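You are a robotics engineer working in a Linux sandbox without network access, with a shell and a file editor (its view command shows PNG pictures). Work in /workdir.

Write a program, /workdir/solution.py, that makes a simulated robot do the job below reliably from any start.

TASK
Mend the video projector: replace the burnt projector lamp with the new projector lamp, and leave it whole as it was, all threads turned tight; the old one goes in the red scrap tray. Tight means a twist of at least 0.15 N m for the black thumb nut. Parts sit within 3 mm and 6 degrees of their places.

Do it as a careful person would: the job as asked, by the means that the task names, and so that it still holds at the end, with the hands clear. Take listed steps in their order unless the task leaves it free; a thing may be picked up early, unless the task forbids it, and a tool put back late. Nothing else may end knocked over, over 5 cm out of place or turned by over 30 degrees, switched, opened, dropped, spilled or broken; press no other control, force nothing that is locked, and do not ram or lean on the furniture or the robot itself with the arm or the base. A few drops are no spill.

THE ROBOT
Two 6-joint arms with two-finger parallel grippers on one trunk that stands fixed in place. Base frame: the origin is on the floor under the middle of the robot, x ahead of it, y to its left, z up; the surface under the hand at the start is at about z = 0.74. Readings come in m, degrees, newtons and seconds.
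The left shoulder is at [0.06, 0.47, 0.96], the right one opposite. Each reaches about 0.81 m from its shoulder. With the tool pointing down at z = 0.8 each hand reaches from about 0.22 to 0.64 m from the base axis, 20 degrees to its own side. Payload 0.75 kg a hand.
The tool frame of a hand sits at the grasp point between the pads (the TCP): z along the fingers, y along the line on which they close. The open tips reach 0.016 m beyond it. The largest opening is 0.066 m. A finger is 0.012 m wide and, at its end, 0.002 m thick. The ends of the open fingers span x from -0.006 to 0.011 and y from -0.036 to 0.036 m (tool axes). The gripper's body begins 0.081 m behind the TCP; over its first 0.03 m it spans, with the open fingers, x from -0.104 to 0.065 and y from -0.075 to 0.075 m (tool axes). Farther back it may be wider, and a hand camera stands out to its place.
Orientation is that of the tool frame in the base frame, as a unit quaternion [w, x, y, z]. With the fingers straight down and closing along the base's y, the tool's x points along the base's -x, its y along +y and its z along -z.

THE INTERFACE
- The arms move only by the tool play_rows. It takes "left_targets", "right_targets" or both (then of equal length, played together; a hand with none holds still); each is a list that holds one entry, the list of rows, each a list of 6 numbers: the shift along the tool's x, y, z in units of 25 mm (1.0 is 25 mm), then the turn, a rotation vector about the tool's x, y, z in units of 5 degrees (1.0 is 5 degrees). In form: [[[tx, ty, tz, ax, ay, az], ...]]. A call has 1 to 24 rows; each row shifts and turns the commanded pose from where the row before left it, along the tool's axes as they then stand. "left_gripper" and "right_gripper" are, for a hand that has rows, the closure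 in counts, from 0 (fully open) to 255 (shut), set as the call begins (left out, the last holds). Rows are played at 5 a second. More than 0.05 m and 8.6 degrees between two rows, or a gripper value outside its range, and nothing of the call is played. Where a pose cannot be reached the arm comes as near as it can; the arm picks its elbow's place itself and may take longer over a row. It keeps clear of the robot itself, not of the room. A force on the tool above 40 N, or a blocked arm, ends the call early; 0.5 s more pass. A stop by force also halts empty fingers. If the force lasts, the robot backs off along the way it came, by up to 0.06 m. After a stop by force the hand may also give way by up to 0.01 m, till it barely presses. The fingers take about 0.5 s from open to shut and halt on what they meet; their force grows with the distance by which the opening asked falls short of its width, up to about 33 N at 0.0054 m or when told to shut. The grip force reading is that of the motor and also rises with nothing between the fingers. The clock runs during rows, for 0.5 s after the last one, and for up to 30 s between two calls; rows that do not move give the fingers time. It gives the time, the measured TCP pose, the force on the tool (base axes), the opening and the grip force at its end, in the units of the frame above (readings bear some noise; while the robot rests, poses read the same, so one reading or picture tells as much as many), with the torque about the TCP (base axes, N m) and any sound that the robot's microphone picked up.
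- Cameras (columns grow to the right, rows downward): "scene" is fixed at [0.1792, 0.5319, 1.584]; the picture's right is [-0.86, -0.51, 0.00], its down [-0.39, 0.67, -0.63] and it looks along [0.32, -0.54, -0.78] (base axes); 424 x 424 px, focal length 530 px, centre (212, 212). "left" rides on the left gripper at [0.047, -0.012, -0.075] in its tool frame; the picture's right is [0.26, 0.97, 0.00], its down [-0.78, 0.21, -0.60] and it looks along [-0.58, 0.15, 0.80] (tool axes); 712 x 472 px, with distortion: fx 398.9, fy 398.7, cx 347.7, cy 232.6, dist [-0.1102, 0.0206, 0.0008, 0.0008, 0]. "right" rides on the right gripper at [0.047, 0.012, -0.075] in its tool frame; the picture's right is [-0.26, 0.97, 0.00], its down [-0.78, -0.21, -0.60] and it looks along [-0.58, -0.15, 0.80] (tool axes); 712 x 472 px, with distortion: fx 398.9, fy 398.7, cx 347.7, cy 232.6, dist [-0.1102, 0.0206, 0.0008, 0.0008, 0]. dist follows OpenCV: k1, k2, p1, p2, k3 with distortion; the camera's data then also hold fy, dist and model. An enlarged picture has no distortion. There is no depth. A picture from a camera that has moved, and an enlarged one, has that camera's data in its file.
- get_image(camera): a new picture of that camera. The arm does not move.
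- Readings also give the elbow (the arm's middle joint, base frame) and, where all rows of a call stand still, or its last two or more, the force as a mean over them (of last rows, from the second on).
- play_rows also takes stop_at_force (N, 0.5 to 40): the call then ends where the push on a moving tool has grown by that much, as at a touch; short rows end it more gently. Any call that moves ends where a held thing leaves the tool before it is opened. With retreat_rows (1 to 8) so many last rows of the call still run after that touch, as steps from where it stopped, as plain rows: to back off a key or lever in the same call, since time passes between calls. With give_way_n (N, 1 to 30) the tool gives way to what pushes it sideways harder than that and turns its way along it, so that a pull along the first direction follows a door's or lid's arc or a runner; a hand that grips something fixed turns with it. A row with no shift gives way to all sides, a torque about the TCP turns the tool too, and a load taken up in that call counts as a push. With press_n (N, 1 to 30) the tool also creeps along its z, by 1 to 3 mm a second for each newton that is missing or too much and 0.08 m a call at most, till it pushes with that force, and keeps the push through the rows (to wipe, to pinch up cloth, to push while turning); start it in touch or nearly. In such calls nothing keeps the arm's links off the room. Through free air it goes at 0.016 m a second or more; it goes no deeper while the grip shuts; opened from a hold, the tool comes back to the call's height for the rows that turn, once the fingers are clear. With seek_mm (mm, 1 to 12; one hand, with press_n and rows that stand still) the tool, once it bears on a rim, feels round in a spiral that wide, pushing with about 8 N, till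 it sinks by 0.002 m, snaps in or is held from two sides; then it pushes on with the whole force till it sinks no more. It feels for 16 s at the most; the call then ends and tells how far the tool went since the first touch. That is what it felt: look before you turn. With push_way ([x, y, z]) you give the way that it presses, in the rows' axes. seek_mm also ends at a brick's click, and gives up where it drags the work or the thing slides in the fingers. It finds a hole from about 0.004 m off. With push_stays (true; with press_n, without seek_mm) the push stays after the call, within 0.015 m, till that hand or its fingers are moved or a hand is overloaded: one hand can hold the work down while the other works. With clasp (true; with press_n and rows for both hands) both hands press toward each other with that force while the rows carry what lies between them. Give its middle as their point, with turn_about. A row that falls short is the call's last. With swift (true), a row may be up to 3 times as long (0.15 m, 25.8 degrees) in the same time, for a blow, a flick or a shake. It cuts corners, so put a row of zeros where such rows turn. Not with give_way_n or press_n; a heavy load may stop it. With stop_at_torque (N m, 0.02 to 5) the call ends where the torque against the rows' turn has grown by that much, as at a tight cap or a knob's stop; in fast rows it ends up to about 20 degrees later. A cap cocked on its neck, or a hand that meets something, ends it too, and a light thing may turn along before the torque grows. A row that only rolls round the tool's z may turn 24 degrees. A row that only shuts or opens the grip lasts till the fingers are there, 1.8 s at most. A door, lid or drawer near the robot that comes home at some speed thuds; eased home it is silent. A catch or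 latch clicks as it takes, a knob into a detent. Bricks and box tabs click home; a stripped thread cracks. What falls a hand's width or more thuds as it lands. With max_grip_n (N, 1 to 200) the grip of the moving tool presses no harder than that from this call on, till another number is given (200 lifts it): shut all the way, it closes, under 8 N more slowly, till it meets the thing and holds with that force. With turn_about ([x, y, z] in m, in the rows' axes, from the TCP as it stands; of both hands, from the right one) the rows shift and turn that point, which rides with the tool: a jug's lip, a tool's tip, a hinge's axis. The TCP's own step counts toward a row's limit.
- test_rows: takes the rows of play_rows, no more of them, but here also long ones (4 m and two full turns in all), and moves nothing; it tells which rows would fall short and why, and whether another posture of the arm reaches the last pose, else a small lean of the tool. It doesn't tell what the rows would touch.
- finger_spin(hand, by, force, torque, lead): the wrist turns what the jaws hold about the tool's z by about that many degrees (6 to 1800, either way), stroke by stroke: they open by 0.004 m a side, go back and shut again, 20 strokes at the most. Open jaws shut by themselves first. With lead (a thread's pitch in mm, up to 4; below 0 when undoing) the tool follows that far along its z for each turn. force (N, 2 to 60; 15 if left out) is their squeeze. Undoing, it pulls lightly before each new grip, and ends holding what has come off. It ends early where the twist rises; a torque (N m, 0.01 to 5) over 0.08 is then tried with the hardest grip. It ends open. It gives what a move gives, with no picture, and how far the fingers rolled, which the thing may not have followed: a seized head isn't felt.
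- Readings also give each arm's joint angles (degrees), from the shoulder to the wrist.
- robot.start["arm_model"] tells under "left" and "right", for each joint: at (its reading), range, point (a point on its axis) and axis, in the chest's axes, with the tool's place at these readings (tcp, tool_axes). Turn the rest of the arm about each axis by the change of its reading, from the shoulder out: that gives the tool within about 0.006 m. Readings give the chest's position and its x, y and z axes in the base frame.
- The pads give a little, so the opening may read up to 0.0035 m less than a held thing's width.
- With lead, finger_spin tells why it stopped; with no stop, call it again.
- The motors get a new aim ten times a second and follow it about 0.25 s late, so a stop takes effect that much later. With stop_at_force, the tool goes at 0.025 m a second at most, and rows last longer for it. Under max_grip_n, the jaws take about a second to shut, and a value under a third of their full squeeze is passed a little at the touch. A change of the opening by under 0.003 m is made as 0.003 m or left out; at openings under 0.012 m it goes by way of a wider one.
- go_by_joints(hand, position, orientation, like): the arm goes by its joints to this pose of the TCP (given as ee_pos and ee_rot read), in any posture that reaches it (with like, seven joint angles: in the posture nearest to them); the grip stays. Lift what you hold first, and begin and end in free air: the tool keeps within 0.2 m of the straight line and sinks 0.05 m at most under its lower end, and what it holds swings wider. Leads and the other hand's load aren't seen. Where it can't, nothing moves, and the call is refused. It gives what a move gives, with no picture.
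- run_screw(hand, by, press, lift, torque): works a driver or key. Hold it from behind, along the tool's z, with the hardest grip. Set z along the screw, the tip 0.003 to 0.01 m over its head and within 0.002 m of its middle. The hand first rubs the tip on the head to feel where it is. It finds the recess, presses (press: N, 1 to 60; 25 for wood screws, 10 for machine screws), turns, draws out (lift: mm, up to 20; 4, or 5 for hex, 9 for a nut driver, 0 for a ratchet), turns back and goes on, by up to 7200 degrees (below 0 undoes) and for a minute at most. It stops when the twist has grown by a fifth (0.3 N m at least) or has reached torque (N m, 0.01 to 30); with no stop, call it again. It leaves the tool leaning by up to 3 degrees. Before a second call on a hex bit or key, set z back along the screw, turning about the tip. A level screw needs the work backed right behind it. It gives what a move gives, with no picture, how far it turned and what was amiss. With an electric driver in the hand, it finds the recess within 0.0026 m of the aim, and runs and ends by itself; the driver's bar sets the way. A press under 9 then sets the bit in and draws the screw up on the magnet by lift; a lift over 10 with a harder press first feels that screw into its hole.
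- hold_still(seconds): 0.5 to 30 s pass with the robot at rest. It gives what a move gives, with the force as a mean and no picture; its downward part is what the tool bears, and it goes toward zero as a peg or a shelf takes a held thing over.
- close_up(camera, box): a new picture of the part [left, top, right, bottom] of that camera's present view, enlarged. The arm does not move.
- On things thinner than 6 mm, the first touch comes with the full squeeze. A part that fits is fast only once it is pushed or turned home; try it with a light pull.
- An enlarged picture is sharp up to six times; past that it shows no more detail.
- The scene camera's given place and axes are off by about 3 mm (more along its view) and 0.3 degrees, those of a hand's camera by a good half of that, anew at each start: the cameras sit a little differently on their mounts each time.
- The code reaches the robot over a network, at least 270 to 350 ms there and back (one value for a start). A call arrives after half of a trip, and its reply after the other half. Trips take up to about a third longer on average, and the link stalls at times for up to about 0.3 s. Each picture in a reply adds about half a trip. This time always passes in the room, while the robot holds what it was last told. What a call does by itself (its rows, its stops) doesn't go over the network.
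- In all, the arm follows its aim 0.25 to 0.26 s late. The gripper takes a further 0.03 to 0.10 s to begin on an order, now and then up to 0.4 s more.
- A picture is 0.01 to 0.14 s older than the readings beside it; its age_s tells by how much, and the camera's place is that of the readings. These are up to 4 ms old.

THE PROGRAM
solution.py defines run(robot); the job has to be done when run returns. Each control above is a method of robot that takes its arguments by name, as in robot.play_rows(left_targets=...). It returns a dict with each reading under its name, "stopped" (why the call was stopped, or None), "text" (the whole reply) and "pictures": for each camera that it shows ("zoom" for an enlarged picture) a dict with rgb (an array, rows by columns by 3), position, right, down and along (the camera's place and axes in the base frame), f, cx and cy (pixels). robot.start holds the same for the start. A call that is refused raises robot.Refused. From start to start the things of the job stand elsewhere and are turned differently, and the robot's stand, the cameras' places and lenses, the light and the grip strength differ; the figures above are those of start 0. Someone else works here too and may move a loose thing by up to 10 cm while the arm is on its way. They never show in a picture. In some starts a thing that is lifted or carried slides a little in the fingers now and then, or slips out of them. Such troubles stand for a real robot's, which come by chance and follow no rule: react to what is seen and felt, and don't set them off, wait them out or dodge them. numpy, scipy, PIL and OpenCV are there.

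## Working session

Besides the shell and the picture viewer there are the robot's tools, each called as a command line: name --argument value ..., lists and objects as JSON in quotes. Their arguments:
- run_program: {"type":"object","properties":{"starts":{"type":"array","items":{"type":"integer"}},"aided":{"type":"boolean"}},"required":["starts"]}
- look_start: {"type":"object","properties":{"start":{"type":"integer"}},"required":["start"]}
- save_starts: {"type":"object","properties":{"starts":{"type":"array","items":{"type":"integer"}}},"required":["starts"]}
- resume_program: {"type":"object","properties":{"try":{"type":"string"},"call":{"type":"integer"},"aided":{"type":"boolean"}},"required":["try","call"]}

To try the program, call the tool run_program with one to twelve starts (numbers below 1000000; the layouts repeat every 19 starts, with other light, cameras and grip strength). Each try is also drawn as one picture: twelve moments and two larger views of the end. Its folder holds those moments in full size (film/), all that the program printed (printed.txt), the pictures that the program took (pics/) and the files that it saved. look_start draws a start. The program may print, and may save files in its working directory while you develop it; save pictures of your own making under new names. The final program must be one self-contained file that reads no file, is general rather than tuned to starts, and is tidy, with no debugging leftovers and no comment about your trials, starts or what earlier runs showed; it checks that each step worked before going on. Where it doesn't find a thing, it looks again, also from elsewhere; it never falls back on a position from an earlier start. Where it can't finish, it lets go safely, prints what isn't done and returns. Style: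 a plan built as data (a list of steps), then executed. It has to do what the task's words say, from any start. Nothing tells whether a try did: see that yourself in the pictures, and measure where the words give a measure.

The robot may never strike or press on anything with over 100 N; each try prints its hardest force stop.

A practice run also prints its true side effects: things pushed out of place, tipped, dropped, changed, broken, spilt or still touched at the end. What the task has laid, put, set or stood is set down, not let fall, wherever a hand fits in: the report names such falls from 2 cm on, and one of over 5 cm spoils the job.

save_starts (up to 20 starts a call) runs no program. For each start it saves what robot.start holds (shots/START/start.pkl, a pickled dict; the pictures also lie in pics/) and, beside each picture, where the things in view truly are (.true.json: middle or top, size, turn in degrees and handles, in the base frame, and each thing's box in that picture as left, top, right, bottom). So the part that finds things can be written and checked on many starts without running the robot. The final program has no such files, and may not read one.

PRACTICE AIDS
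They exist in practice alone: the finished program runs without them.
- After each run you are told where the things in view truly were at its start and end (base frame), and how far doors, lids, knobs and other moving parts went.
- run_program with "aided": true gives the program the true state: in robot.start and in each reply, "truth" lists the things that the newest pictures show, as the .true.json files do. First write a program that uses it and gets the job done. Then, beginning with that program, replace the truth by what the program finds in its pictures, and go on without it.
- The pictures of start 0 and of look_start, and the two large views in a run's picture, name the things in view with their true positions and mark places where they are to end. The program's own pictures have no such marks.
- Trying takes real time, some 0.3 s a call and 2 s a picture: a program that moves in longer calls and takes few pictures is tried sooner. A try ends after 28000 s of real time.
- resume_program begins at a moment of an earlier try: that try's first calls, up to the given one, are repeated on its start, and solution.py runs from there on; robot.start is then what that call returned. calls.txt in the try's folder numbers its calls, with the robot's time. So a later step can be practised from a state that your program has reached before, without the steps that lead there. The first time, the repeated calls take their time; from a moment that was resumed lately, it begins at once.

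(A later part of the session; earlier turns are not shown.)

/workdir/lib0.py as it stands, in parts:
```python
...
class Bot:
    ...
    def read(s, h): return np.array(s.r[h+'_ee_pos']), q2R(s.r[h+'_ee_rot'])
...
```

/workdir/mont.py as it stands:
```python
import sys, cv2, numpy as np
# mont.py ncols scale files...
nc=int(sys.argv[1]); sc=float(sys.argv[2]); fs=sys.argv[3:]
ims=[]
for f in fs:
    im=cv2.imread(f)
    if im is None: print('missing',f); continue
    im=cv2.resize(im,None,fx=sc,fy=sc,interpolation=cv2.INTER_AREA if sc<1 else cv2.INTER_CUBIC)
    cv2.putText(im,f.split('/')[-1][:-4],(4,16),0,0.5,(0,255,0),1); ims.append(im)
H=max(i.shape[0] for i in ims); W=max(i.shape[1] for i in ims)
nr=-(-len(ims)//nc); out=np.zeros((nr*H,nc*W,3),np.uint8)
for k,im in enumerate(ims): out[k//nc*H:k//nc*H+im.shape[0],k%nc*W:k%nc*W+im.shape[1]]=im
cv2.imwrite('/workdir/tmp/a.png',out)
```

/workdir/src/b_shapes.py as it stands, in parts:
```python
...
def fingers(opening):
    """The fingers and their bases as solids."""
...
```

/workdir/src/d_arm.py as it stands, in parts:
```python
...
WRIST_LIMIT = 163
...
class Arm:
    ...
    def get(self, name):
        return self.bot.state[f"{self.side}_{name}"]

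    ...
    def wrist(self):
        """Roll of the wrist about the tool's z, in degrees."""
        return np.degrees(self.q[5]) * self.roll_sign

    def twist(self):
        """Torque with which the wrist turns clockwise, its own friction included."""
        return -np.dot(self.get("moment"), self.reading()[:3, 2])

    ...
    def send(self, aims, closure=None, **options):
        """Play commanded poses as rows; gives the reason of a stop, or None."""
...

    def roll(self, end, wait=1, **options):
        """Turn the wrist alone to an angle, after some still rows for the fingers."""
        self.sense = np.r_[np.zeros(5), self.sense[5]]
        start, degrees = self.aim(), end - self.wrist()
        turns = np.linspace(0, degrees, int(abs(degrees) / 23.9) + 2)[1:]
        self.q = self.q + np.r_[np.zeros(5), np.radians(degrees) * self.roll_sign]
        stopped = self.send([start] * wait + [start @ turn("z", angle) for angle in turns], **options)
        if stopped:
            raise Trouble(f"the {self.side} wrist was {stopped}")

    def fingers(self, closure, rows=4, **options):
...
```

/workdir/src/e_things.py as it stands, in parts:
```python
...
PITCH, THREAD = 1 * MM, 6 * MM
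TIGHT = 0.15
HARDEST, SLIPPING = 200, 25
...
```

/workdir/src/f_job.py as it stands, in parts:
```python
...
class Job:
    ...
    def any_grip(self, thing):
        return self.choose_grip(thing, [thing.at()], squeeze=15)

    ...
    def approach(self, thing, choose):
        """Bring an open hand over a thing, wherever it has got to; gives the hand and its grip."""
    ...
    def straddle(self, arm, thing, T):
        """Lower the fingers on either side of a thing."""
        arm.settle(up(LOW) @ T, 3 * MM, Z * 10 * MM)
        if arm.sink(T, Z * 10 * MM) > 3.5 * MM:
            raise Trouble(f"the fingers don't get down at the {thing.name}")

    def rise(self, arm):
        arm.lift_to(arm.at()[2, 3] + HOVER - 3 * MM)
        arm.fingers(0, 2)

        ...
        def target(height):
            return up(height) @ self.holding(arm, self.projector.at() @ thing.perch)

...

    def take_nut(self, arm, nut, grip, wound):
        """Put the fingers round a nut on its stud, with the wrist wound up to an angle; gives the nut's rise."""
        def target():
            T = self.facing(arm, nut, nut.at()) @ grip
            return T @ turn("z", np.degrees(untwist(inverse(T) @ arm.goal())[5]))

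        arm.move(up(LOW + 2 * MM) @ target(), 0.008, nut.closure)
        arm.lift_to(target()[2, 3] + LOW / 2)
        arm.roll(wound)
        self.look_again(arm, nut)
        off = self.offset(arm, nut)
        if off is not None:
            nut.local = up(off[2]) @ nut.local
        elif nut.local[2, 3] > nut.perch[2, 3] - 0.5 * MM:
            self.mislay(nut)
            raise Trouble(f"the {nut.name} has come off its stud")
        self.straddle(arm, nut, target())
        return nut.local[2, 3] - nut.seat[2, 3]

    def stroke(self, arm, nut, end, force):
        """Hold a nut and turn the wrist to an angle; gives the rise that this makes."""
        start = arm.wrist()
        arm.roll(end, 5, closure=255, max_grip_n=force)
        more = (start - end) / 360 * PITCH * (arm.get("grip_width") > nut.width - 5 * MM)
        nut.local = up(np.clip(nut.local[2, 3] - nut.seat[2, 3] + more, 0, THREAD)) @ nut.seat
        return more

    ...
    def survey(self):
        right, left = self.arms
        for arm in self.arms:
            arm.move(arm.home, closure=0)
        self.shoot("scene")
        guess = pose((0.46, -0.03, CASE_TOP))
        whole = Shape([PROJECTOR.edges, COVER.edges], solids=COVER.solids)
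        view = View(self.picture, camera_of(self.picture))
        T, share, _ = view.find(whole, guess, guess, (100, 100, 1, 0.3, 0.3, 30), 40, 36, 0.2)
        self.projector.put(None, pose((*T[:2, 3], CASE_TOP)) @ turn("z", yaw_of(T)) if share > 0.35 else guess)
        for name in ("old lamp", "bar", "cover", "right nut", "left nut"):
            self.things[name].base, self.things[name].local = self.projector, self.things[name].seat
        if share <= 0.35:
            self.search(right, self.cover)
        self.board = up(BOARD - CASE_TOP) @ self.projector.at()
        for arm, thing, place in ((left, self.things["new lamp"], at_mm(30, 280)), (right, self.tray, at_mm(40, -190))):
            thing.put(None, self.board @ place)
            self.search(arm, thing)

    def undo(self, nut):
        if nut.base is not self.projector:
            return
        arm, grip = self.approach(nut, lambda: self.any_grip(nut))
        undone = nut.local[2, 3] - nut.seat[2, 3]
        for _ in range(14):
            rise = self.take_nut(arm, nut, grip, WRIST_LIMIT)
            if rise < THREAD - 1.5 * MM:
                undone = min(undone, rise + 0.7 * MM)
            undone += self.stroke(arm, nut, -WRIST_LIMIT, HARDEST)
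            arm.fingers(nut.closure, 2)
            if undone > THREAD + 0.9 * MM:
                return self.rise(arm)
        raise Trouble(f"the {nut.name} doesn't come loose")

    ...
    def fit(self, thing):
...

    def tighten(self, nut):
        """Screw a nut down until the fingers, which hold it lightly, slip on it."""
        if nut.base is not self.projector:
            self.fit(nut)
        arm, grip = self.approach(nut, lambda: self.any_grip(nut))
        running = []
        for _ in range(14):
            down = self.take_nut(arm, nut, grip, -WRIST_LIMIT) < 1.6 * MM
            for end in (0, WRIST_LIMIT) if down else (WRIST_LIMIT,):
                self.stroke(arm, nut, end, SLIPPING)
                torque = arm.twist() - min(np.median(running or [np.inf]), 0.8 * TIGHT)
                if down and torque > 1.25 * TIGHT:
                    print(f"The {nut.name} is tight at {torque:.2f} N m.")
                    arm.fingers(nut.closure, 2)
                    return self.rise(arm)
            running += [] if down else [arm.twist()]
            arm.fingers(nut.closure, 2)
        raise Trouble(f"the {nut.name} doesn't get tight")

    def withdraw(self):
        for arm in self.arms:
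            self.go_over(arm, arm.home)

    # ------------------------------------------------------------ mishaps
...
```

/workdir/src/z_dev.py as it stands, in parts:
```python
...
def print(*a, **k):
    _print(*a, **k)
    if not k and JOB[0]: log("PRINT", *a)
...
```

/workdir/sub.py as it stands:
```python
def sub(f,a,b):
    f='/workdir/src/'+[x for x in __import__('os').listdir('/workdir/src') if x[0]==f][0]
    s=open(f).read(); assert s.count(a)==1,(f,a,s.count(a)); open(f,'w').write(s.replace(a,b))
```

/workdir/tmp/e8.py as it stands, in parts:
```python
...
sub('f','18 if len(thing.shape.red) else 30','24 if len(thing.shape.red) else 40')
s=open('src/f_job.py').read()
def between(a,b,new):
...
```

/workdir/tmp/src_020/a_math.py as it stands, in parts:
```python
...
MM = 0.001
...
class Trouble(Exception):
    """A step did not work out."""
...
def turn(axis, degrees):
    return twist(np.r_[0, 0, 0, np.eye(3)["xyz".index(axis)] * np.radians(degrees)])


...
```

```bash
cd /workdir && for s in 102 113; do echo == $s; grep -E "seg|=====|yaw" runs/022_start$s/log.txt | sed "s/'centre'.*, 'yaw'://; s/[{}]//g" | cut -c8-90 | awk '{printf "%s |%s", $0, (NR%2?" ":"\n")}'; done
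```

```text
== 102
===== 0 survey [] | ===== 1 probe ['right nut'] |
 -90.0 |   seg   163 at  163.0 M -0.02 w 23.6 g 33.4   -90.0 |
  seg   153 at  153.3 M -0.11 w 23.6 g 33.0   |   seg   143 at  143.0 M -0.11 w 23.6 g 33.5   -70.0 |
  seg   133 at  132.9 M -0.11 w 23.4 g 32.9   |   seg   113 at  112.9 M -0.10 w 23.4 g 32.5   |
  seg    93 at   93.4 M -0.12 w 23.4 g 32.9   -21.0 |   seg    63 at   63.3 M -0.07 w 23.4 g 32.8   |
  seg    23 at   23.4 M -0.10 w 23.4 g 32.9   |   seg   -37 at  -36.8 M -0.05 w 23.4 g 32.8   108.0 |
  seg  -163 at -162.6 M  0.09 w 23.9 g 22.3   108.0 |   seg   -83 at  -83.5 M  0.09 w 23.9 g 22.3   29.0 |
  seg   -68 at  -68.1 M  0.11 w 23.9 g 22.3   |   seg   -53 at  -53.3 M  0.12 w 23.9 g 22.1   -1.0 |
  seg   -38 at  -37.7 M  0.05 w 23.9 g 22.1   |   seg   -23 at  -22.9 M  0.07 w 23.9 g 22.5   -31.0 |
  seg    -8 at   -8.0 M  0.09 w 23.9 g 22.5   |   seg     7 at    7.0 M  0.06 w 23.9 g 21.7   -61.0 |
  seg    22 at   21.9 M  0.09 w 23.9 g 22.4   |   seg    37 at   36.7 M  0.20 w 23.9 g 23.4   -91.0 |
  seg    52 at   52.0 M  0.17 w 23.9 g 22.2   |   seg    67 at   66.9 M  0.14 w 22.2 g 25.3   -100.0 |
  seg    82 at   81.8 M  0.38 w 22.2 g 25.7   |   seg    97 at   96.4 M  0.39 w 23.0 g 26.6   -115.0 |
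  seg   112 at  112.0 M  0.19 w 21.3 g 22.1   |   seg   127 at  126.6 M  0.38 w 19.2 g 22.6   -115.0 |
  seg   142 at  142.1 M  0.01 w 0.0 g 22.5 STOP  |   seg   157 at  156.6 M  0.08 w 0.0 g 22.6   -119.0 |
  seg  -163 at -162.2 M -0.00 w 23.9 g 23.1   -119.0 |   seg  -148 at -148.2 M  0.18 w 23.8 g 22.0   -119.0 |
  seg  -133 at -133.0 M  0.20 w 22.4 g 25.3   |   seg  -118 at -118.5 M  0.38 w 23.6 g 29.1   |
  seg  -103 at -102.7 M  0.11 w 22.2 g 25.0   -121.0 |   seg   -88 at  -88.0 M  0.23 w 21.3 g 21.7   |
  seg   -73 at  -72.9 M  0.08 w 17.9 g 21.8   |   seg   -58 at  -57.6 M -0.01 w 0.0 g 12.9 STOP  -121.0 |
===== 2 probe ['left nut'] |  -90.0 |
  seg   163 at  163.3 M  0.11 w 22.2 g 32.7   -91.0 |   seg   153 at  153.9 M -0.11 w 22.2 g 32.9   |
  seg   143 at  143.8 M -0.10 w 22.2 g 33.3   -72.0 |   seg   133 at  133.8 M -0.08 w 22.2 g 33.5   |
  seg   113 at  113.9 M -0.08 w 22.2 g 33.4   |   seg    93 at   93.9 M -0.08 w 22.0 g 33.1   -23.0 |
  seg    63 at   63.9 M -0.09 w 22.0 g 32.9   |   seg    23 at   23.9 M -0.08 w 22.0 g 33.0   |
  seg   -37 at  -35.8 M -0.09 w 22.0 g 32.9   106.0 |   seg  -163 at -163.3 M -0.04 w 23.4 g 22.2   106.0 |
  seg   -83 at  -84.2 M  0.10 w 23.4 g 21.8   27.0 |   seg   -68 at  -69.1 M  0.11 w 23.4 g 22.1   |
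  seg   -53 at  -53.8 M  0.09 w 23.2 g 21.8   -4.0 |   seg   -38 at  -39.1 M  0.14 w 23.2 g 21.1   |
  seg   -23 at  -24.1 M  0.11 w 22.4 g 18.9   -39.0 |   seg    -8 at   -9.1 M  0.06 w 22.4 g 18.8   |
  seg     7 at    5.9 M  0.04 w 22.4 g 19.1   -70.0 |   seg    22 at   20.9 M  0.15 w 22.4 g 18.7   |
  seg    37 at   35.5 M  0.23 w 22.4 g 19.3   -99.0 |   seg    52 at   50.2 M  0.40 w 22.4 g 19.5   |
  seg    67 at   65.8 M  0.32 w 23.6 g 22.4   -117.0 |   seg    82 at   81.1 M  0.12 w 22.6 g 19.7   |
  seg    97 at   96.2 M  0.06 w 21.3 g 23.4   -117.0 |   seg   112 at  111.2 M  0.21 w 19.2 g 22.3   |
  seg   127 at  125.7 M  0.33 w 16.3 g 24.5   -121.0 |   seg   142 at  141.1 M  0.18 w 10.1 g 24.7   |
  seg   157 at  156.2 M  0.00 w 0.0 g 20.1 STOP  -121.0 |   seg  -163 at -163.0 M  0.13 w 23.2 g 22.3   -121.0 |
  seg  -148 at -148.6 M  0.30 w 23.9 g 24.9   -121.0 |   seg  -133 at -133.1 M  0.14 w 23.4 g 23.2   |
  seg  -118 at -118.9 M  0.37 w 22.6 g 21.2   |   seg  -103 at -103.7 M  0.27 w 23.6 g 23.6   -122.0 |
  seg   -88 at  -88.4 M  0.22 w 21.9 g 18.0   |   seg   -73 at  -73.3 M  0.00 w 20.5 g 21.8   |
  seg   -58 at  -58.3 M  0.20 w 16.9 g 18.4   -122.0 | == 113
===== 0 survey [] | ===== 1 probe ['right nut'] |
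 -90.0 |   seg   163 at  162.7 M  0.04 w 23.8 g 32.7   -90.0 |
  seg   153 at  153.2 M -0.11 w 23.8 g 33.6   |   seg   143 at  143.2 M -0.12 w 23.8 g 32.7   -71.0 |
  seg   133 at  133.0 M -0.12 w 23.8 g 33.1   |   seg   113 at  113.1 M -0.11 w 23.8 g 33.3   |
  seg    93 at   93.3 M -0.12 w 23.8 g 33.2   -21.0 |   seg    63 at   63.2 M -0.09 w 23.8 g 33.0   |
  seg    23 at   23.4 M -0.09 w 23.8 g 32.7   |   seg   -37 at  -36.8 M -0.10 w 23.8 g 33.1   109.0 |
  seg  -163 at -162.9 M  0.09 w 23.9 g 22.4   110.0 |   seg   -83 at  -83.4 M  0.08 w 24.0 g 22.2   30.0 |
  seg   -68 at  -68.2 M  0.10 w 24.0 g 22.0   |   seg   -53 at  -53.2 M  0.10 w 23.9 g 21.8   0.0 |
  seg   -38 at  -38.3 M  0.11 w 23.9 g 22.6   |   seg   -23 at  -23.0 M  0.09 w 23.9 g 22.4   -30.0 |
  seg    -8 at   -8.0 M  0.05 w 23.9 g 22.3   |   seg     7 at    6.8 M  0.11 w 23.9 g 22.1   -60.0 |
  seg    22 at   21.7 M  0.06 w 23.9 g 22.1   |   seg    37 at   36.5 M  0.17 w 23.9 g 22.5   -89.0 |
  seg    52 at   52.1 M  0.01 w 22.8 g 18.9   |   seg    67 at   66.5 M  0.29 w 22.3 g 24.5   -101.0 |
  seg    82 at   81.5 M  0.36 w 22.6 g 25.9   |   seg    97 at   96.8 M  0.29 w 21.8 g 23.5   -110.0 |
  seg   112 at  111.8 M  0.26 w 19.7 g 25.3   |   seg   127 at  127.2 M  0.16 w 14.2 g 23.5   -111.0 |
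  seg   142 at  142.2 M -0.02 w 0.0 g 26.3 STOP  |   seg   157 at  156.7 M  0.09 w 0.0 g 26.2   -112.0 |
  seg  -163 at -162.7 M -0.08 w 23.8 g 22.2   -112.0 |   seg  -148 at -148.6 M  0.28 w 22.7 g 19.0   -112.0 |
  seg  -133 at -134.1 M  0.55 w 22.6 g 26.3   |   seg  -118 at -119.0 M  0.45 w 23.6 g 30.4   |
  seg  -103 at -103.9 M  0.32 w 23.9 g 31.0   -129.0 |   seg   -88 at  -88.9 M  0.14 w 22.6 g 26.9   |
  seg   -73 at  -74.3 M  0.54 w 23.2 g 28.4   |   seg   -58 at  -58.7 M  0.23 w 22.6 g 26.8   -129.0 |
===== 2 probe ['left nut'] |  -92.0 |
  seg   163 at  162.9 M  0.10 w 23.0 g 32.3   -93.0 |   seg   153 at  154.1 M -0.20 w 22.7 g 32.8   |
  seg   143 at  144.1 M -0.21 w 22.9 g 33.3   -81.0 |   seg   133 at  134.2 M -0.21 w 23.2 g 33.0   |
  seg   113 at  113.8 M -0.20 w 23.5 g 33.4   |   seg    93 at   93.8 M -0.07 w 23.6 g 32.8   -30.0 |
  seg    63 at   64.3 M -0.20 w 23.6 g 32.8   |   seg    23 at   24.2 M -0.12 w 23.0 g 33.3   |
  seg   -37 at  -35.5 M -0.24 w 22.8 g 32.6   98.0 |   seg  -163 at -162.8 M  0.12 w 23.2 g 21.5   95.0 |
  seg   -83 at  -83.3 M  0.13 w 23.8 g 23.9   11.0 |   seg   -68 at  -68.1 M  0.14 w 23.6 g 23.4   |
  seg   -53 at  -53.1 M  0.09 w 23.4 g 22.9   -21.0 |   seg   -38 at  -37.6 M  0.08 w 23.2 g 21.7   |
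  seg   -23 at  -23.1 M  0.08 w 22.7 g 21.0   -49.0 |   seg    -8 at   -8.2 M  0.12 w 22.4 g 19.1   |
  seg     7 at    6.7 M  0.16 w 22.6 g 20.4   -78.0 |   seg    22 at   21.8 M  0.20 w 22.9 g 21.3   |
  seg    37 at   36.5 M  0.34 w 23.4 g 23.2   -105.0 |   seg    52 at   51.8 M  0.46 w 24.0 g 25.7   |
  seg    67 at   67.0 M  0.11 w 24.2 g 25.5   -116.0 |   seg    82 at   82.2 M  0.25 w 21.6 g 25.2   |
  seg    97 at   97.6 M -0.04 w 0.0 g 0.0 STOP  -116.0 |   seg   112 at  111.7 M  0.09 w 0.0 g 0.1   |
  seg   127 at  126.6 M  0.05 w 0.0 g 0.2   -116.0 |   seg   142 at  141.5 M  0.04 w 0.0 g 0.0   |
  seg   157 at  156.6 M  0.07 w 0.0 g 0.0   -116.0 |   seg  -163 at -162.9 M  0.26 w 24.6 g 22.7   -116.0 |
  seg  -148 at -148.1 M  0.23 w 24.2 g 21.4   -116.0 |   seg  -133 at -133.3 M  0.23 w 23.5 g 19.5   |
  seg  -118 at -117.5 M  0.06 w 16.0 g 18.5   |   seg  -103 at -102.7 M  0.04 w 0.0 g 17.4 STOP  -121.0 |
  seg   -88 at  -88.1 M  0.07 w 0.0 g 17.5   |   seg   -73 at  -73.2 M  0.04 w 0.0 g 16.8   |
  seg   -58 at  -58.3 M  0.04 w 0.0 g 17.4   -121.0 | 
```

```bash
cd /workdir && for s in 104 109 115; do echo == $s; grep -B7 -A14 "PRINT Trouble: the .* arm was" runs/021_start$s/log.txt | cut -c1-190; done
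```

```text
== 104
 789.7   grip cover ('left', 12, 0)
 789.7   grip cover ('left', 12, 0)
 796.2 v068 sight l cover 1.00/281 1.00/281 OK err [ 7.0  3.3 -0.5][ 4.4  1.5 -6.0] moved [ 0.5 -0.0] 0.0
 798.9 v069 sight l cover 0.99/234 0.99/234 OK err [ 7.0  3.3 -0.6][ 4.2  1.6 -6.0] moved [0.3 1.0] 0.4
 804.8   sink 3 [-1.1  2.2 -1.1][-0.4 -0.0  0.6] F [0.2, 1.9, 2.5]
 808.5 v070 load cover 0.99/175 change [-0.5  0.3 -0.0][-0.6 -0.4  0.5]
 812.0   !! play_rows stopped in row 8 (left hand): the held thing left the tool; the commanded pose is now the measured one [] 
 812.0 PRINT Trouble: the left arm was stopped in row 8 (left hand): the held thing left the tool; the commanded pose is now the measured one.
 817.3   grip cover ('left', 12, 0)
 817.3   grip cover ('left', 12, 0)
 819.5 v071 sight l cover 1.00/239 1.00/239 OK err [ 7.0  3.3 -0.3][ 4.4  1.6 -6.0] moved [-8.7 -0.1] 2.0
 822.2 v072 sight l cover 0.98/231 0.98/231 OK err [ 7.0  3.3 -0.7][ 4.2  1.7 -6.0] moved [0.9 0.9] 0.3
 828.1   sink 3 [-0.3  1.2  0.9][0.7 0.1 0.1] F [-0.6, -0.4, 2.2]
 831.9 v073 load cover 0.98/180 change [ 0.0 -0.1  0.3][ 0.1 -0.3 -0.2]
 840.1 v074 sight l projector 0.96/46 0.96/46 OK err [7.0 3.3 4.0][ 4.2  1.7 -6.0] moved [-4.3  1.1] -1.3
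 840.1 v074 load cover 0.99/136 change [0.0 0.0 0.0][0.0 0.0 0.0]
 846.3   settle True 3 [-1.2 -1.4 -2.7][ 0.1  0.0 -0.5]
 846.3 v075 load cover 1.00/137 change [0.0 0.0 0.0][0.0 0.0 0.0]
 846.3 v075 sight l projector 0.99/74 0.99/74 OK err [7.0 3.3 4.1][ 4.2  1.7 -6.0] moved [0.7 1.1] 0.5
 852.8   settle True 4 [-0.5  0.2 -0.1][-0.1 -0.1 -0.2]
 858.6   sink 4 [ 1.5 -0.4 16.3][-1.0 -0.2  0.1] F [6.1, -8.1, 7.2]
 860.4 v076 load cover 0.99/134 change [-0.3 -0.9 -0.3][ 1.8 -0.3  0.1]
== 109
 473.1 v037 sight r cover 1.00/288 1.00/288 OK err [-4.3  2.6 -0.4][ 3.8 -0.4  0.3] moved [ 1.1 -1.5] -0.4
 473.1 ===== 6 lay_aside ['bar']
 473.1   grip bar ('right', 6, 0)
 480.2 v038 sight r projector 0.88/170 0.88/169 OK err [-4.3  2.6  0.9][ 4.5 -0.6  0.3] moved [-0.0 -0.8] -0.1
 483.0 v039 sight r projector 0.89/131 0.90/132 OK err [-4.3  2.6  0.9][ 4.5 -0.6  0.3] moved [0.1 0.3] 0.3
 488.4   sink 3 [0.0 0.6 1.1][-0.2 -0.2  0.0] F [0.5, 1.6, 2.2]
 492.8   !! play_rows stopped in row 5 (right hand): the held thing left the tool; the commanded pose is now the measured one [] 
 492.8 PRINT Trouble: the right arm was stopped in row 5 (right hand): the held thing left the tool; the commanded pose is now the measured one.
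 498.0   grip bar ('right', 6, 0)
 499.5 v040 sight r projector 0.89/170 0.90/172 OK err [-4.3  2.6  1.1][ 4.6 -0.7  0.4] moved [-0.2  0.1] -0.3
 502.3 v041 sight r projector 0.90/136 0.90/135 OK err [-4.3  2.6  1.0][ 4.7 -0.7  0.4] moved [0.2 0.3] 0.1
 504.6   settle True 1 [-0.8 -0.4 -0.4][0.1 0.3 0.1]
 509.0   sink 3 [-0.1 -0.3 -0.5][0.3 0.2 0.1] F [3.5, 4.3, 4.6]
 514.6 v042 load bar 0.97/102 change [-0.7  0.1  0.0][-0.1  0.9 -0.3]
 514.6   spot bar [-165.0  -30.0]
 520.6 v043 load bar 1.00/108 change [ 0.6 -0.0  0.9][ 0.1 -1.2  0.2]
 523.9   settle True 2 [-0.8 -0.2  2.1][0.3 0.2 0.1]
 533.5   sink 6 [0.0 0.9 0.0][ 0.4 -0.3 -0.2] F [-4.0, -4.7, 11.7]
 539.8 v044 sight r bar 0.99/152 0.99/152 OK err [-4.3  2.6  0.8][ 4.7 -0.6  0.3] moved [0.8 2.9] -0.7
 539.8 ===== 7 scrap ['old lamp']
 539.8   grip old lamp ('right', 0, 90)
 539.8   grip old lamp ('right', 0, 90)
== 115
 520.2   grip old lamp ('right', 0, 90)
 520.2   grip old lamp ('right', 0, 90)
 529.0 v042 sight r projector 0.93/344 0.93/345 OK err [-2.5 -2.7 -0.8][-1.9  0.5  6.2] moved [-0.1 -0.4] -0.1
 532.1 v043 sight r projector 0.95/257 0.95/257 OK err [-2.5 -2.7 -1.0][-1.8  0.4  6.2] moved [ 0.1 -0.0] -0.2
 534.5   settle True 1 [-0.3  0.1  1.5][-0.0  0.2  0.1]
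 539.5   sink 3 [-1.9 -1.2 -3.2][-0.2  0.6 -0.0] F [-4.9, -6.1, 2.4]
 544.1   !! play_rows stopped in row 7 (right hand): the held thing left the tool; the commanded pose is now the measured one [] 
 544.1 PRINT Trouble: the right arm was stopped in row 7 (right hand): the held thing left the tool; the commanded pose is now the measured one.
 549.3   grip old lamp ('right', 0, 90)
 549.3   grip old lamp ('right', 0, 90)
 551.2 v044 sight r projector 0.91/353 0.93/360 OK err [-2.5 -2.7 -0.6][-1.8  0.5  6.2] moved [-0.0  0.1] 0.2
 554.1 v045 sight r projector 0.91/275 0.92/279 OK err [-2.5 -2.7 -0.9][-1.8  0.5  6.2] moved [0.0 0.1] -0.3
 556.5   settle True 1 [0.4 0.0 3.0][0.7 0.1 0.3]
 561.8   sink 3 [-1.3 -1.1 -1.9][-0.0  0.6 -0.0] F [-2.5, -3.9, 0.7]
 566.5   !! play_rows stopped in row 6 (right hand): the held thing left the tool; the commanded pose is now the measured one [] 
 566.5 PRINT Trouble: the right arm was stopped in row 6 (right hand): the held thing left the tool; the commanded pose is now the measured one.
 571.6   grip old lamp ('right', 0, 90)
 571.6   grip old lamp ('right', 0, 90)
 573.2 v046 sight r projector 0.92/348 0.93/352 OK err [-2.5 -2.7 -0.6][-1.8  0.5  6.2] moved [-0.1  0.3] 0.2
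 576.1 v047 sight r projector 0.91/275 0.92/277 OK err [-2.5 -2.7 -0.5][-1.8  0.5  6.2] moved [ 0.1 -0.3] -0.2
 578.6   settle True 1 [0.4 0.4 1.3][0.6 0.3 0.0]
 582.1   sink 2 [-0.4 -0.2  1.1][0.3 0.1 0.2] F [2.2, 1.3, 1.4]
 586.9 v048 load old lamp 1.00/83 change [0.1 0.3 0.2][-0.3  0.1  0.2]
 592.3 v049 sight r tray 0.92/33 0.92/34 OK err [-2.5 -2.7 -4.3][-1.8  0.5  6.2] moved [-0.3  5.1] 6.5
 594.4 v050 sight r tray 0.94/33 0.94/33 OK err [-2.5 -2.7 -4.7][-1.8  0.5  6.2] moved [-0.2  0.3] -0.1
 596.9 v051 load old lamp 1.00/19 change [0.0 0.0 0.0][0.0 0.0 0.0]
 599.5   settle True 1 [0.5 0.5 1.0][ 1.4  0.2 -0.2]
 613.3   sink 8 [ 0.8  0.8 -4.0][1.3 0.1 0.1] F [-4.5, -3.3, 8.1]
 618.5 v052 sight r old lamp 0.99/145 0.99/145 OK err [-2.5 -2.7  0.1][-1.7  0.5  6.2] moved [0.5 1.6] 0.4
 618.5 v052 sight r tray 0.97/68 0.97/68 OK err [-2.5 -2.7 -2.5][-1.6  0.6  6.2] moved [ 0.7 -0.4] -0.6
```

```bash
cd /workdir && awk '$1>536 && $1<590' runs/021_start115/trace.txt | cut -c1-200; echo; awk '$1>486 && $1<499' runs/021_start109/trace.txt | cut -c1-200;echo;  awk '$1>803 && $1<818' runs/021_start104/trace.txt | cut -c1-200; grep -h "PRINT\|FAIL" runs/021_*/log.txt | grep -v "wrist was\|is tight\|Not done" | cut -c1-150
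```

```text
 536.6 r steer<sink<straddle      n 6 z 856.9 off [-0.5  0.0  1.0][ 0.2  0.1 -0.4] aim-q -0.46  0.19  0.46 -0.00 -0.19  0.18 F [1 0 3] w37.6 M0.02
 538.0 r steer<sink<straddle      n 3 z 851.9 off [ 0.5 -0.2 -0.2][ 0.1 -0.3  0.0] aim-q -0.47  0.39  0.04  0.17  0.27 -0.43 F [1 1 1] w37.6 M-0.08
 539.5 r steer<sink<straddle      n 3 z 845.8 off [-1.8 -1.1 -3.3][-0.5  0.8 -0.0] aim-q -0.42 -0.05  0.25  0.01 -0.33 -0.34 F [-5 -6  2] w37.6 M-0.08
 541.8 r fingers<pick<bring       n 6 z 845.6 off [-0.6 -0.7 -3.5][-0.2  0.6 -0.2] aim-q -0.33 -0.02  0.13 -0.06  0.11 -0.38 F [1 2 4] w11.4 M-0.08
 544.1 r move<lift_to<pick        n 8 z 907.3 off [0.0 0.0 0.0][-0.0  0.0  0.0] aim-q -0.13 -0.57 -0.22 -0.16  0.21  0.00 F [-1  0 -2] w0.0 M0.08
 545.8 r fingers<back_off<attempt n 4 z 907.6 off [ 0.2 -0.2  0.3][-0.1  0.1 -0.0] aim-q -0.09 -0.70  0.10 -0.18 -0.09  0.03 F [-1  0 -1] w38.0 M-0.03
 547.9 r move<lift_to<rise        n 6 z 968.5 off [ 0.8 -0.4 12.9][ 0.8 -1.0 -0.1] aim-q -0.13 -0.27  0.37  0.18 -0.35  0.21 F [-4 -5 -3] w38.0 M0.06
 549.3 r fingers<rise<back_off    n 2 z 969.7 off [ 1.1  0.7 14.1][ 1.2 -1.0 -0.1] aim-q -0.11 -0.49  1.01 -0.02 -0.51  0.19 F [3 3 1] w66.1 M-0.04
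 551.2 r move<go_over<travel      n 4 z 892.6 off [ 1.7 -2.6 -1.4][-0.4 -0.1 -0.4] aim-q  0.09 -0.25  0.36  0.04 -0.31 -0.49 F [5 5 1] w66.1 M-0.02
 554.1 r move<pick<bring          n 5 z 869.6 off [ 1.7 -2.4  1.6][ 0.1 -0.3 -0.5] aim-q  0.12  0.37 -0.24 -0.05  0.20 -0.63 F [4 4 0] w38.0 M-0.12
 556.5 r steer<settle<straddle    n 3 z 868.0 off [0.2 0.3 2.3][ 0.1 -0.0  0.4] aim-q  0.12  0.50 -0.02  0.11 -0.02 -0.26 F [3 2 1] w38.0 M-0.03
 558.6 r steer<sink<straddle      n 6 z 859.8 off [1.7 2.1 3.4][ 0.3 -0.3  0.0] aim-q  0.08  0.28  1.04  0.24 -0.45  0.28 F [1 1 1] w38.0 M0.10
 560.3 r steer<sink<straddle      n 4 z 852.8 off [-0.6 -0.4 -0.4][ 0.1 -0.0 -0.1] aim-q  0.09  0.58  0.39  0.16  0.01  0.23 F [-1  0  2] w38.0 M0.01
 561.8 r steer<sink<straddle      n 3 z 847.1 off [-1.1 -1.0 -2.9][-0.6  0.4 -0.0] aim-q  0.07  0.07  0.79  0.15 -0.65 -0.39 F [-2 -4  1] w38.0 M-0.10
 564.1 r fingers<pick<bring       n 6 z 846.9 off [-0.7 -0.5 -3.1][-0.4  0.4 -0.0] aim-q  0.09  0.12  0.66  0.06 -0.32 -0.34 F [-1 -1  3] w11.4 M-0.08
 566.5 r move<lift_to<pick        n 8 z 893.8 off [0.0 0.0 0.0][-0.0  0.0 -0.0] aim-q  0.09 -0.43  0.31 -0.04 -0.22  0.00 F [-7 -8 -2] w0.0 M0.01
 568.1 r fingers<back_off<attempt n 4 z 892.6 off [ 1.0  0.6 -1.2][ 0.2 -0.3  0.0] aim-q  0.08 -0.44  0.11  0.12  0.32 -0.01 F [6 5 1] w38.0 M0.01
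 570.2 r move<lift_to<rise        n 6 z 942.4 off [-1.1 -0.7  1.8][ 0.1  0.1 -0.0] aim-q  0.08  0.63 -0.88  0.01  0.55  0.29 F [ -8 -10  -2] w38.0 M0.05
 571.6 r fingers<rise<back_off    n 2 z 942.4 off [-0.5 -1.1  1.8][-0.1 -0.1 -0.2] aim-q  0.07  0.54 -0.71  0.23  0.44  0.14 F [-5 -6 -1] w66.1 M0.01
 573.2 r move<go_over<travel      n 3 z 883.3 off [  0.2  -2.7 -10.7][-0.7  0.6 -0.4] aim-q  0.31 -0.53 -0.38 -0.09  0.81 -0.36 F [ 7  7 -1] w66.1 M-0.07
 576.1 r move<pick<bring          n 5 z 868.5 off [ 1.8 -2.0  0.5][-0.0 -0.1 -0.7] aim-q  0.32  0.26  0.27  0.10  0.26 -0.74 F [2 2 2] w38.0 M-0.05
 578.6 r steer<settle<straddle    n 3 z 866.3 off [0.1 0.5 0.8][ 0.3 -0.1  0.1] aim-q  0.31  0.41  0.11  0.23  0.52 -0.63 F [2 2 1] w38.0 M-0.08
 580.6 r steer<sink<straddle      n 6 z 857.4 off [-1.1  0.4  1.6][ 0.2 -0.2  0.2] aim-q  0.19  0.86 -0.43  0.26  0.85 -0.56 F [0 1 2] w38.0 M-0.09
 582.1 r steer<sink<straddle      n 3 z 850.1 off [-0.2 -0.2 -2.2][-0.3  0.1  0.2] aim-q  0.17  0.49 -0.13  0.12  0.58  0.16 F [2 1 1] w38.0 M0.03
 584.4 r fingers<pick<bring       n 6 z 849.9 off [-0.5 -0.4 -2.4][-0.5  0.3  0.2] aim-q  0.17  0.35  0.10  0.09  0.26  0.16 F [-2 -2  2] w11.4 M0.01
 586.9 r move<lift_to<pick        n 8 z 913.3 off [-0.9 -1.3 -4.6][-0.7  0.3 -0.0] aim-q  0.14 -1.09 -0.84  0.22  0.32  0.28 F [ 0  0 -4] w11.4 M0.11
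 589.7 r move<lift_to<go_over     n 6 z 965.4 off [-0.1  0.4  4.2][ 0.4 -0.2 -0.1] aim-q  0.13 -0.86 -0.46  0.15  0.12  0.12 F [-1 -2 -4] w11.4 M0.10

 487.2 r steer<sink<straddle      n 3 z 858.1 off [-0.4 -0.3 -1.0][-0.1  0.2 -0.0] aim-q  0.07  0.18  0.64 -0.25 -0.48  0.36 F [-1 -2  1] w52.9 M0.03
 488.4 r steer<sink<straddle      n 2 z 857.5 off [0.1 0.6 1.5][ 0.2 -0.1  0.0] aim-q  0.05  0.31  0.67 -0.28 -0.43  0.37 F [0 2 2] w52.9 M0.05
 490.6 r fingers<pick<lay_aside   n 6 z 856.6 off [0.4 0.5 0.6][ 0.2 -0.3 -0.2] aim-q  0.01  0.37  0.36 -0.08 -0.07  0.03 F [3 6 8] w38.9 M-0.03
 492.8 r move<lift_to<pick        n 6 z 891.2 off [0.0 0.0 0.0][-0.0  0.0 -0.0] aim-q -0.19 -0.18  0.01  0.02  0.03  0.00 F [-2 -3  0] w0.0 M0.04
 494.5 r fingers<back_off<attempt n 4 z 890.6 off [ 0.1  0.2 -0.6][ 0.1 -0.1  0.0] aim-q -0.20 -0.05 -0.37  0.05  0.43 -0.07 F [ 2  2 -1] w38.1 M-0.06
 496.5 r move<lift_to<rise        n 6 z 936.0 off [ 0.2  0.1 -2.6][-0.0  0.2 -0.2] aim-q -0.15 -0.74 -0.57 -0.07  0.75 -0.51 F [6 9 0] w38.1 M-0.04
 498.0 r fingers<rise<back_off    n 2 z 936.2 off [ 0.3 -0.2 -2.4][ 0.1  0.3 -0.2] aim-q -0.07 -0.63 -0.74 -0.23  0.84 -0.45 F [ 9 11  1] w66.1 M-0.07

 803.4 l steer<sink<straddle      n 3 z 795.5 off [-0.1 -1.0 -0.7][-0.2  0.2 -0.6] aim-q  0.56  0.17  0.56 -1.09  0.39  2.35 F [ 0 -1  2] w37.8 M-0.00
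 804.8 l steer<sink<straddle      n 3 z 792.2 off [-1.1  2.3 -0.7][0.3 0.0 0.7] aim-q  0.57  0.19  0.29 -0.23  0.27  0.90 F [0 2 2] w37.8 M-0.08
 807.0 l fingers<pick<bring       n 6 z 792.2 off [-1.1  2.3 -0.7][ 0.3 -0.1  0.7] aim-q  0.51  0.21  0.23  0.11  0.37  0.52 F [-1  0  3] w11.3 M-0.01
 808.5 l move<lift_to<pick        n 3 z 807.9 off [ 0.8 -0.6 -0.3][-0.2  0.1 -0.3] aim-q  0.69 -1.04 -0.36 -0.25  0.78  0.60 F [-1  1 -6] w11.3 M0.05
 812.0 l move<lift_to<go_over     n14 z 876.8 off [ 0.0 -0.0 -0.0][ 0.0 -0.0  0.0] aim-q  0.49 -0.49 -0.01 -0.35  0.68  0.00 F [-1 -1  0] w0.0 M0.03
 813.6 l fingers<back_off<attempt n 4 z 876.4 off [-2.1  1.5 -0.4][ 0.9  0.2 -0.5] aim-q  0.14 -0.45 -0.06  0.29 -0.04 -0.20 F [ 3  0 -2] w37.8 M-0.05
 815.7 l move<lift_to<rise        n 6 z 924.8 off [-1.9  0.3  0.4][-0.3 -0.1 -0.2] aim-q  0.09 -0.47 -0.84  0.13  0.24 -0.09 F [-1  0 -3] w37.8 M0.06
 817.3 l fingers<rise<back_off    n 2 z 925.8 off [-2.2 -0.7  1.4][-0.5 -0.0 -0.4] aim-q  0.04 -0.32 -0.77 -0.11  0.19  0.24 F [ 0  0 -3] w65.9 M0.06
   9.9 v002 sight l new lamp 0.17/36 0.23/21 FAIL err [0.0 0.0 0.0][0.0 0.0 0.0] moved [0.0 0.0] 0.0
   9.9 v002 sight l new lamp 0.26/56 0.33/42 FAIL err [0.0 0.0 0.0][0.0 0.0 0.0] moved [0.0 0.0] 0.0
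   9.9 v002 sight l new lamp 0.25/54 0.35/42 FAIL err [0.0 0.0 0.0][0.0 0.0 0.0] moved [0.0 0.0] 0.0
 835.6 v075 sight l projector 0.60/54 0.34/25 FAIL err [9.6 2.0 1.2][-4.0 -1.4  5.9] moved [0.0 0.0] 0.0
 786.9 v070 sight r projector 0.11/6 1.00/36 FAIL err [4.9 8.5 0.9][ 1.0 -2.3  1.3] moved [0.0 0.0] 0.0
  10.2 v002 sight l new lamp 0.12/25 0.25/7 FAIL err [0.0 0.0 0.0][0.0 0.0 0.0] moved [0.0 0.0] 0.0
  10.2 v002 sight l new lamp 0.13/27 0.38/40 FAIL err [0.0 0.0 0.0][0.0 0.0 0.0] moved [0.0 0.0] 0.0
  10.2 v002 sight l new lamp 0.12/26 0.35/40 FAIL err [0.0 0.0 0.0][0.0 0.0 0.0] moved [0.0 0.0] 0.0
  20.6 v003 sight l new lamp 0.35/24 0.00/0 FAIL err [0.0 0.0 0.0][0.0 0.0 0.0] moved [0.0 0.0] 0.0
  20.6 v003 sight l new lamp 0.12/5 0.79/11 FAIL err [0.0 0.0 0.0][0.0 0.0 0.0] moved [0.0 0.0] 0.0
  20.6 v003 sight l new lamp 0.07/2 0.00/0 FAIL err [0.0 0.0 0.0][0.0 0.0 0.0] moved [0.0 0.0] 0.0
 812.0 PRINT Trouble: the left arm was stopped in row 8 (left hand): the held thing left the tool; the commanded pose is now the measured one.
  10.1 v002 sight l new lamp 0.28/61 0.47/18 FAIL err [0.0 0.0 0.0][0.0 0.0 0.0] moved [0.0 0.0] 0.0
  10.1 v002 sight l new lamp 0.21/45 0.44/14 FAIL err [0.0 0.0 0.0][0.0 0.0 0.0] moved [0.0 0.0] 0.0
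  10.1 v002 sight l new lamp 0.26/56 0.37/11 FAIL err [0.0 0.0 0.0][0.0 0.0 0.0] moved [0.0 0.0] 0.0
  20.4 v003 sight l new lamp 0.32/43 0.73/19 FAIL err [0.0 0.0 0.0][0.0 0.0 0.0] moved [0.0 0.0] 0.0
  20.4 v003 sight l new lamp 0.20/9 0.09/3 FAIL err [0.0 0.0 0.0][0.0 0.0 0.0] moved [0.0 0.0] 0.0
  20.4 v003 sight l new lamp 0.11/4 0.50/12 FAIL err [0.0 0.0 0.0][0.0 0.0 0.0] moved [0.0 0.0] 0.0
 937.2 v078 sight r cover 0.62/65 0.62/65 FAIL err [ 0.6 -6.6  2.6][ 2.2  0.1 -0.7] moved [0.0 0.0] 0.0
 492.8 PRINT Trouble: the right arm was stopped in row 5 (right hand): the held thing left the tool; the commanded pose is now the measured one.
 727.3 v063 sight r bar 0.27/42 0.32/47 FAIL err [-4.3  2.6  1.0][ 4.4 -0.9  0.4] moved [0.0 0.0] 0.0
 727.3 PRINT Trouble: the bar isn't where it was.
 734.6 v064 sight r bar 0.23/34 0.35/46 FAIL err [-4.3  2.6  1.0][ 4.4 -0.9  0.4] moved [0.0 0.0] 0.0
  11.1 v002 sight l new lamp 0.25/54 0.30/14 FAIL err [0.0 0.0 0.0][0.0 0.0 0.0] moved [0.0 0.0] 0.0
  11.1 v002 sight l new lamp 0.14/30 0.39/12 FAIL err [0.0 0.0 0.0][0.0 0.0 0.0] moved [0.0 0.0] 0.0
  11.1 v002 sight l new lamp 0.15/32 0.32/20 FAIL err [0.0 0.0 0.0][0.0 0.0 0.0] moved [0.0 0.0] 0.0
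  22.0 v003 sight l new lamp 0.33/52 0.00/0 FAIL err [0.0 0.0 0.0][0.0 0.0 0.0] moved [0.0 0.0] 0.0
  22.0 v003 sight l new lamp 0.29/11 0.85/11 FAIL err [0.0 0.0 0.0][0.0 0.0 0.0] moved [0.0 0.0] 0.0
  22.0 v003 sight l new lamp 0.26/9 1.00/16 FAIL err [0.0 0.0 0.0][0.0 0.0 0.0] moved [0.0 0.0] 0.0
 544.1 PRINT Trouble: the right arm was stopped in row 7 (right hand): the held thing left the tool; the commanded pose is now the measured one.
 566.5 PRINT Trouble: the right arm was stopped in row 6 (right hand): the held thing left the tool; the commanded pose is now the measured one.
```

```bash
cd /workdir && rm src/y_try.py && cp -r src tmp/src_021 && cat > tmp/e10.py <<'E'
from sub import sub
sub('d', '''    def roll(self, end, wait=1, **options):
        """Turn the wrist alone to an angle, after some still rows for the fingers."""''', '''    def roll(self, end):
        """Turn the wrist alone to an angle."""''')
sub('d', '''        stopped = self.send([start] * wait + [start @ turn("z", angle) for angle in turns], **options)
        if stopped:
            raise Trouble(f"the {self.side} wrist was {stopped}")
''', '''        self.send([start] + [start @ turn("z", angle) for angle in turns])
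''')
sub('f', '''    def take_nut(self, arm, nut, grip, wound):
        """Put the fingers round a nut on its stud, with the wrist wound up to an angle; gives the nut's rise."""''',
'''    def take_nut(self, arm, nut, grip, wound, force):
        """Grip a nut on its stud, with the wrist wound up to an angle; gives the nut's rise."""''')
sub('f', '''        self.straddle(arm, nut, target())
        return nut.local''', '''        self.straddle(arm, nut, target())
        arm.fingers(255, 3, max_grip_n=force)
        return nut.local''')
sub('f', '''    def stroke(self, arm, nut, end, force):
        """Hold a nut and turn the wrist to an angle; gives the rise that this makes."""
        start = arm.wrist()
        arm.roll(end, 5, closure=255, max_grip_n=force)
        more = (start - end) / 360 * PITCH * (arm.get("grip_width") > nut.width - 5 * MM)
''', '''    def stroke(self, arm, nut, end):
        """Turn a gripped nut to an angle of the wrist; gives the rise that this makes, none if the fingers slip off."""
        start = arm.wrist()
        arm.roll(end)
        more = (start - arm.wrist()) / 360 * PITCH * (arm.get("grip_width") > nut.width - 4.5 * MM)
''')
sub('f', '''            rise = self.take_nut(arm, nut, grip, WRIST_LIMIT)
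''', '''            rise = self.take_nut(arm, nut, grip, WRIST_LIMIT, HARDEST)
''')
sub('f', "self.stroke(arm, nut, -WRIST_LIMIT, HARDEST)", "self.stroke(arm, nut, -WRIST_LIMIT)")
s=open('src/f_job.py').read()
a=s.index('    def tighten(self'); b=s.index('    def withdraw')
s=s[:a]+'''    def tighten(self, nut):
        """Screw a nut down, at last by short strokes, till it has twice withstood well over the tight twist.
        The grip is light enough to slip before the thread comes to harm."""
        if nut.base is not self.projector:
            self.fit(nut)
        arm, grip = self.approach(nut, lambda: self.any_grip(nut))
        twists, withstood = [], []
        for _ in range(16):
            down = self.take_nut(arm, nut, grip, -WRIST_LIMIT, SLIPPING) < 1.6 * MM
            for end in np.linspace(-WRIST_LIMIT, WRIST_LIMIT, 19 if down else 2)[1:]:
                if len(withstood) == 2 or not self.stroke(arm, nut, end):
                    break
                twists.append(arm.twist())
                beyond_friction = twists[-1] - min(np.median(twists), 0.8 * TIGHT)
                if down and beyond_friction > 1.2 * TIGHT:
                    withstood.append(beyond_friction)
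            arm.fingers(nut.closure, 2)
            if len(withstood) == 2:
                print(f"The {nut.name} is tight, with a twist of {max(withstood):.2f} N m.")
                return self.rise(arm)
        raise Trouble(f"the {nut.name} doesn't get tight")

'''+s[b:]
open('src/f_job.py','w').write(s)
sub('f', "if share > 0.35 else guess", "if share > 0.45 else guess")
sub('f', "if share <= 0.35:", "if share <= 0.45:")
E
PYTHONPATH=. python3 tmp/e10.py; cat sub.py; python3 mont.py 2 1.0 runs/021_start100/v075.jpg runs/021_start108/v078.jpg runs/021_start102/v070.jpg runs/021_start109/v063.jpg; grep -A8 "835.6 v075" runs/021_start100/log.txt | cut -c1-160;  grep -B6 -A8 "937.2 v078" runs/021_start108/log.txt | cut -c1-160
```

```text
def sub(f,a,b):
    f='/workdir/src/'+[x for x in __import__('os').listdir('/workdir/src') if x[0]==f][0]
    s=open(f).read(); assert s.count(a)==1,(f,a,s.count(a)); open(f,'w').write(s.replace(a,b))
 835.6 v075 sight l cover 0.86/255 0.86/255 OK err [9.6 2.0 1.2][-4.0 -1.4  5.9] moved [2.1 3.3] 0.6
 835.6 v075 sight l projector 0.60/54 0.34/25 FAIL err [9.6 2.0 1.2][-4.0 -1.4  5.9] moved [0.0 0.0] 0.0
 835.6 v075 stands cover 0.97/226 [ 0.5  0.3 -1.1][ 0.9 -0.6  0.3]
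 835.6 ===== 11 fit ['right nut']
 835.6   grip right nut ('left', 12, 0)
 835.6   grip right nut ('left', 12, 0)
 842.6 v076 sight l right nut 0.97/76 0.96/75 OK err [9.6 2.0 2.8][-4.0 -1.4  5.9] moved [-2.5 -1.3] 0.3
 845.0 v077 sight l right nut 0.97/76 0.97/76 OK err [9.6 2.0 3.0][-4.0 -1.4  5.9] moved [-1.1 -0.5] -0.0
 847.0   settle True 1 [-1.0  0.4 -0.8][ 0.3 -0.2  0.0]
 850.2   sink 2 [1.0 1.6 0.2][ 0.9 -0.6 -0.1] F [-3.7, 9.9, 1.3]
 854.0 v078 load right nut 1.00/43 change [-3.8  0.0 -2.1][ 0.0 -0.0 -0.0]
```

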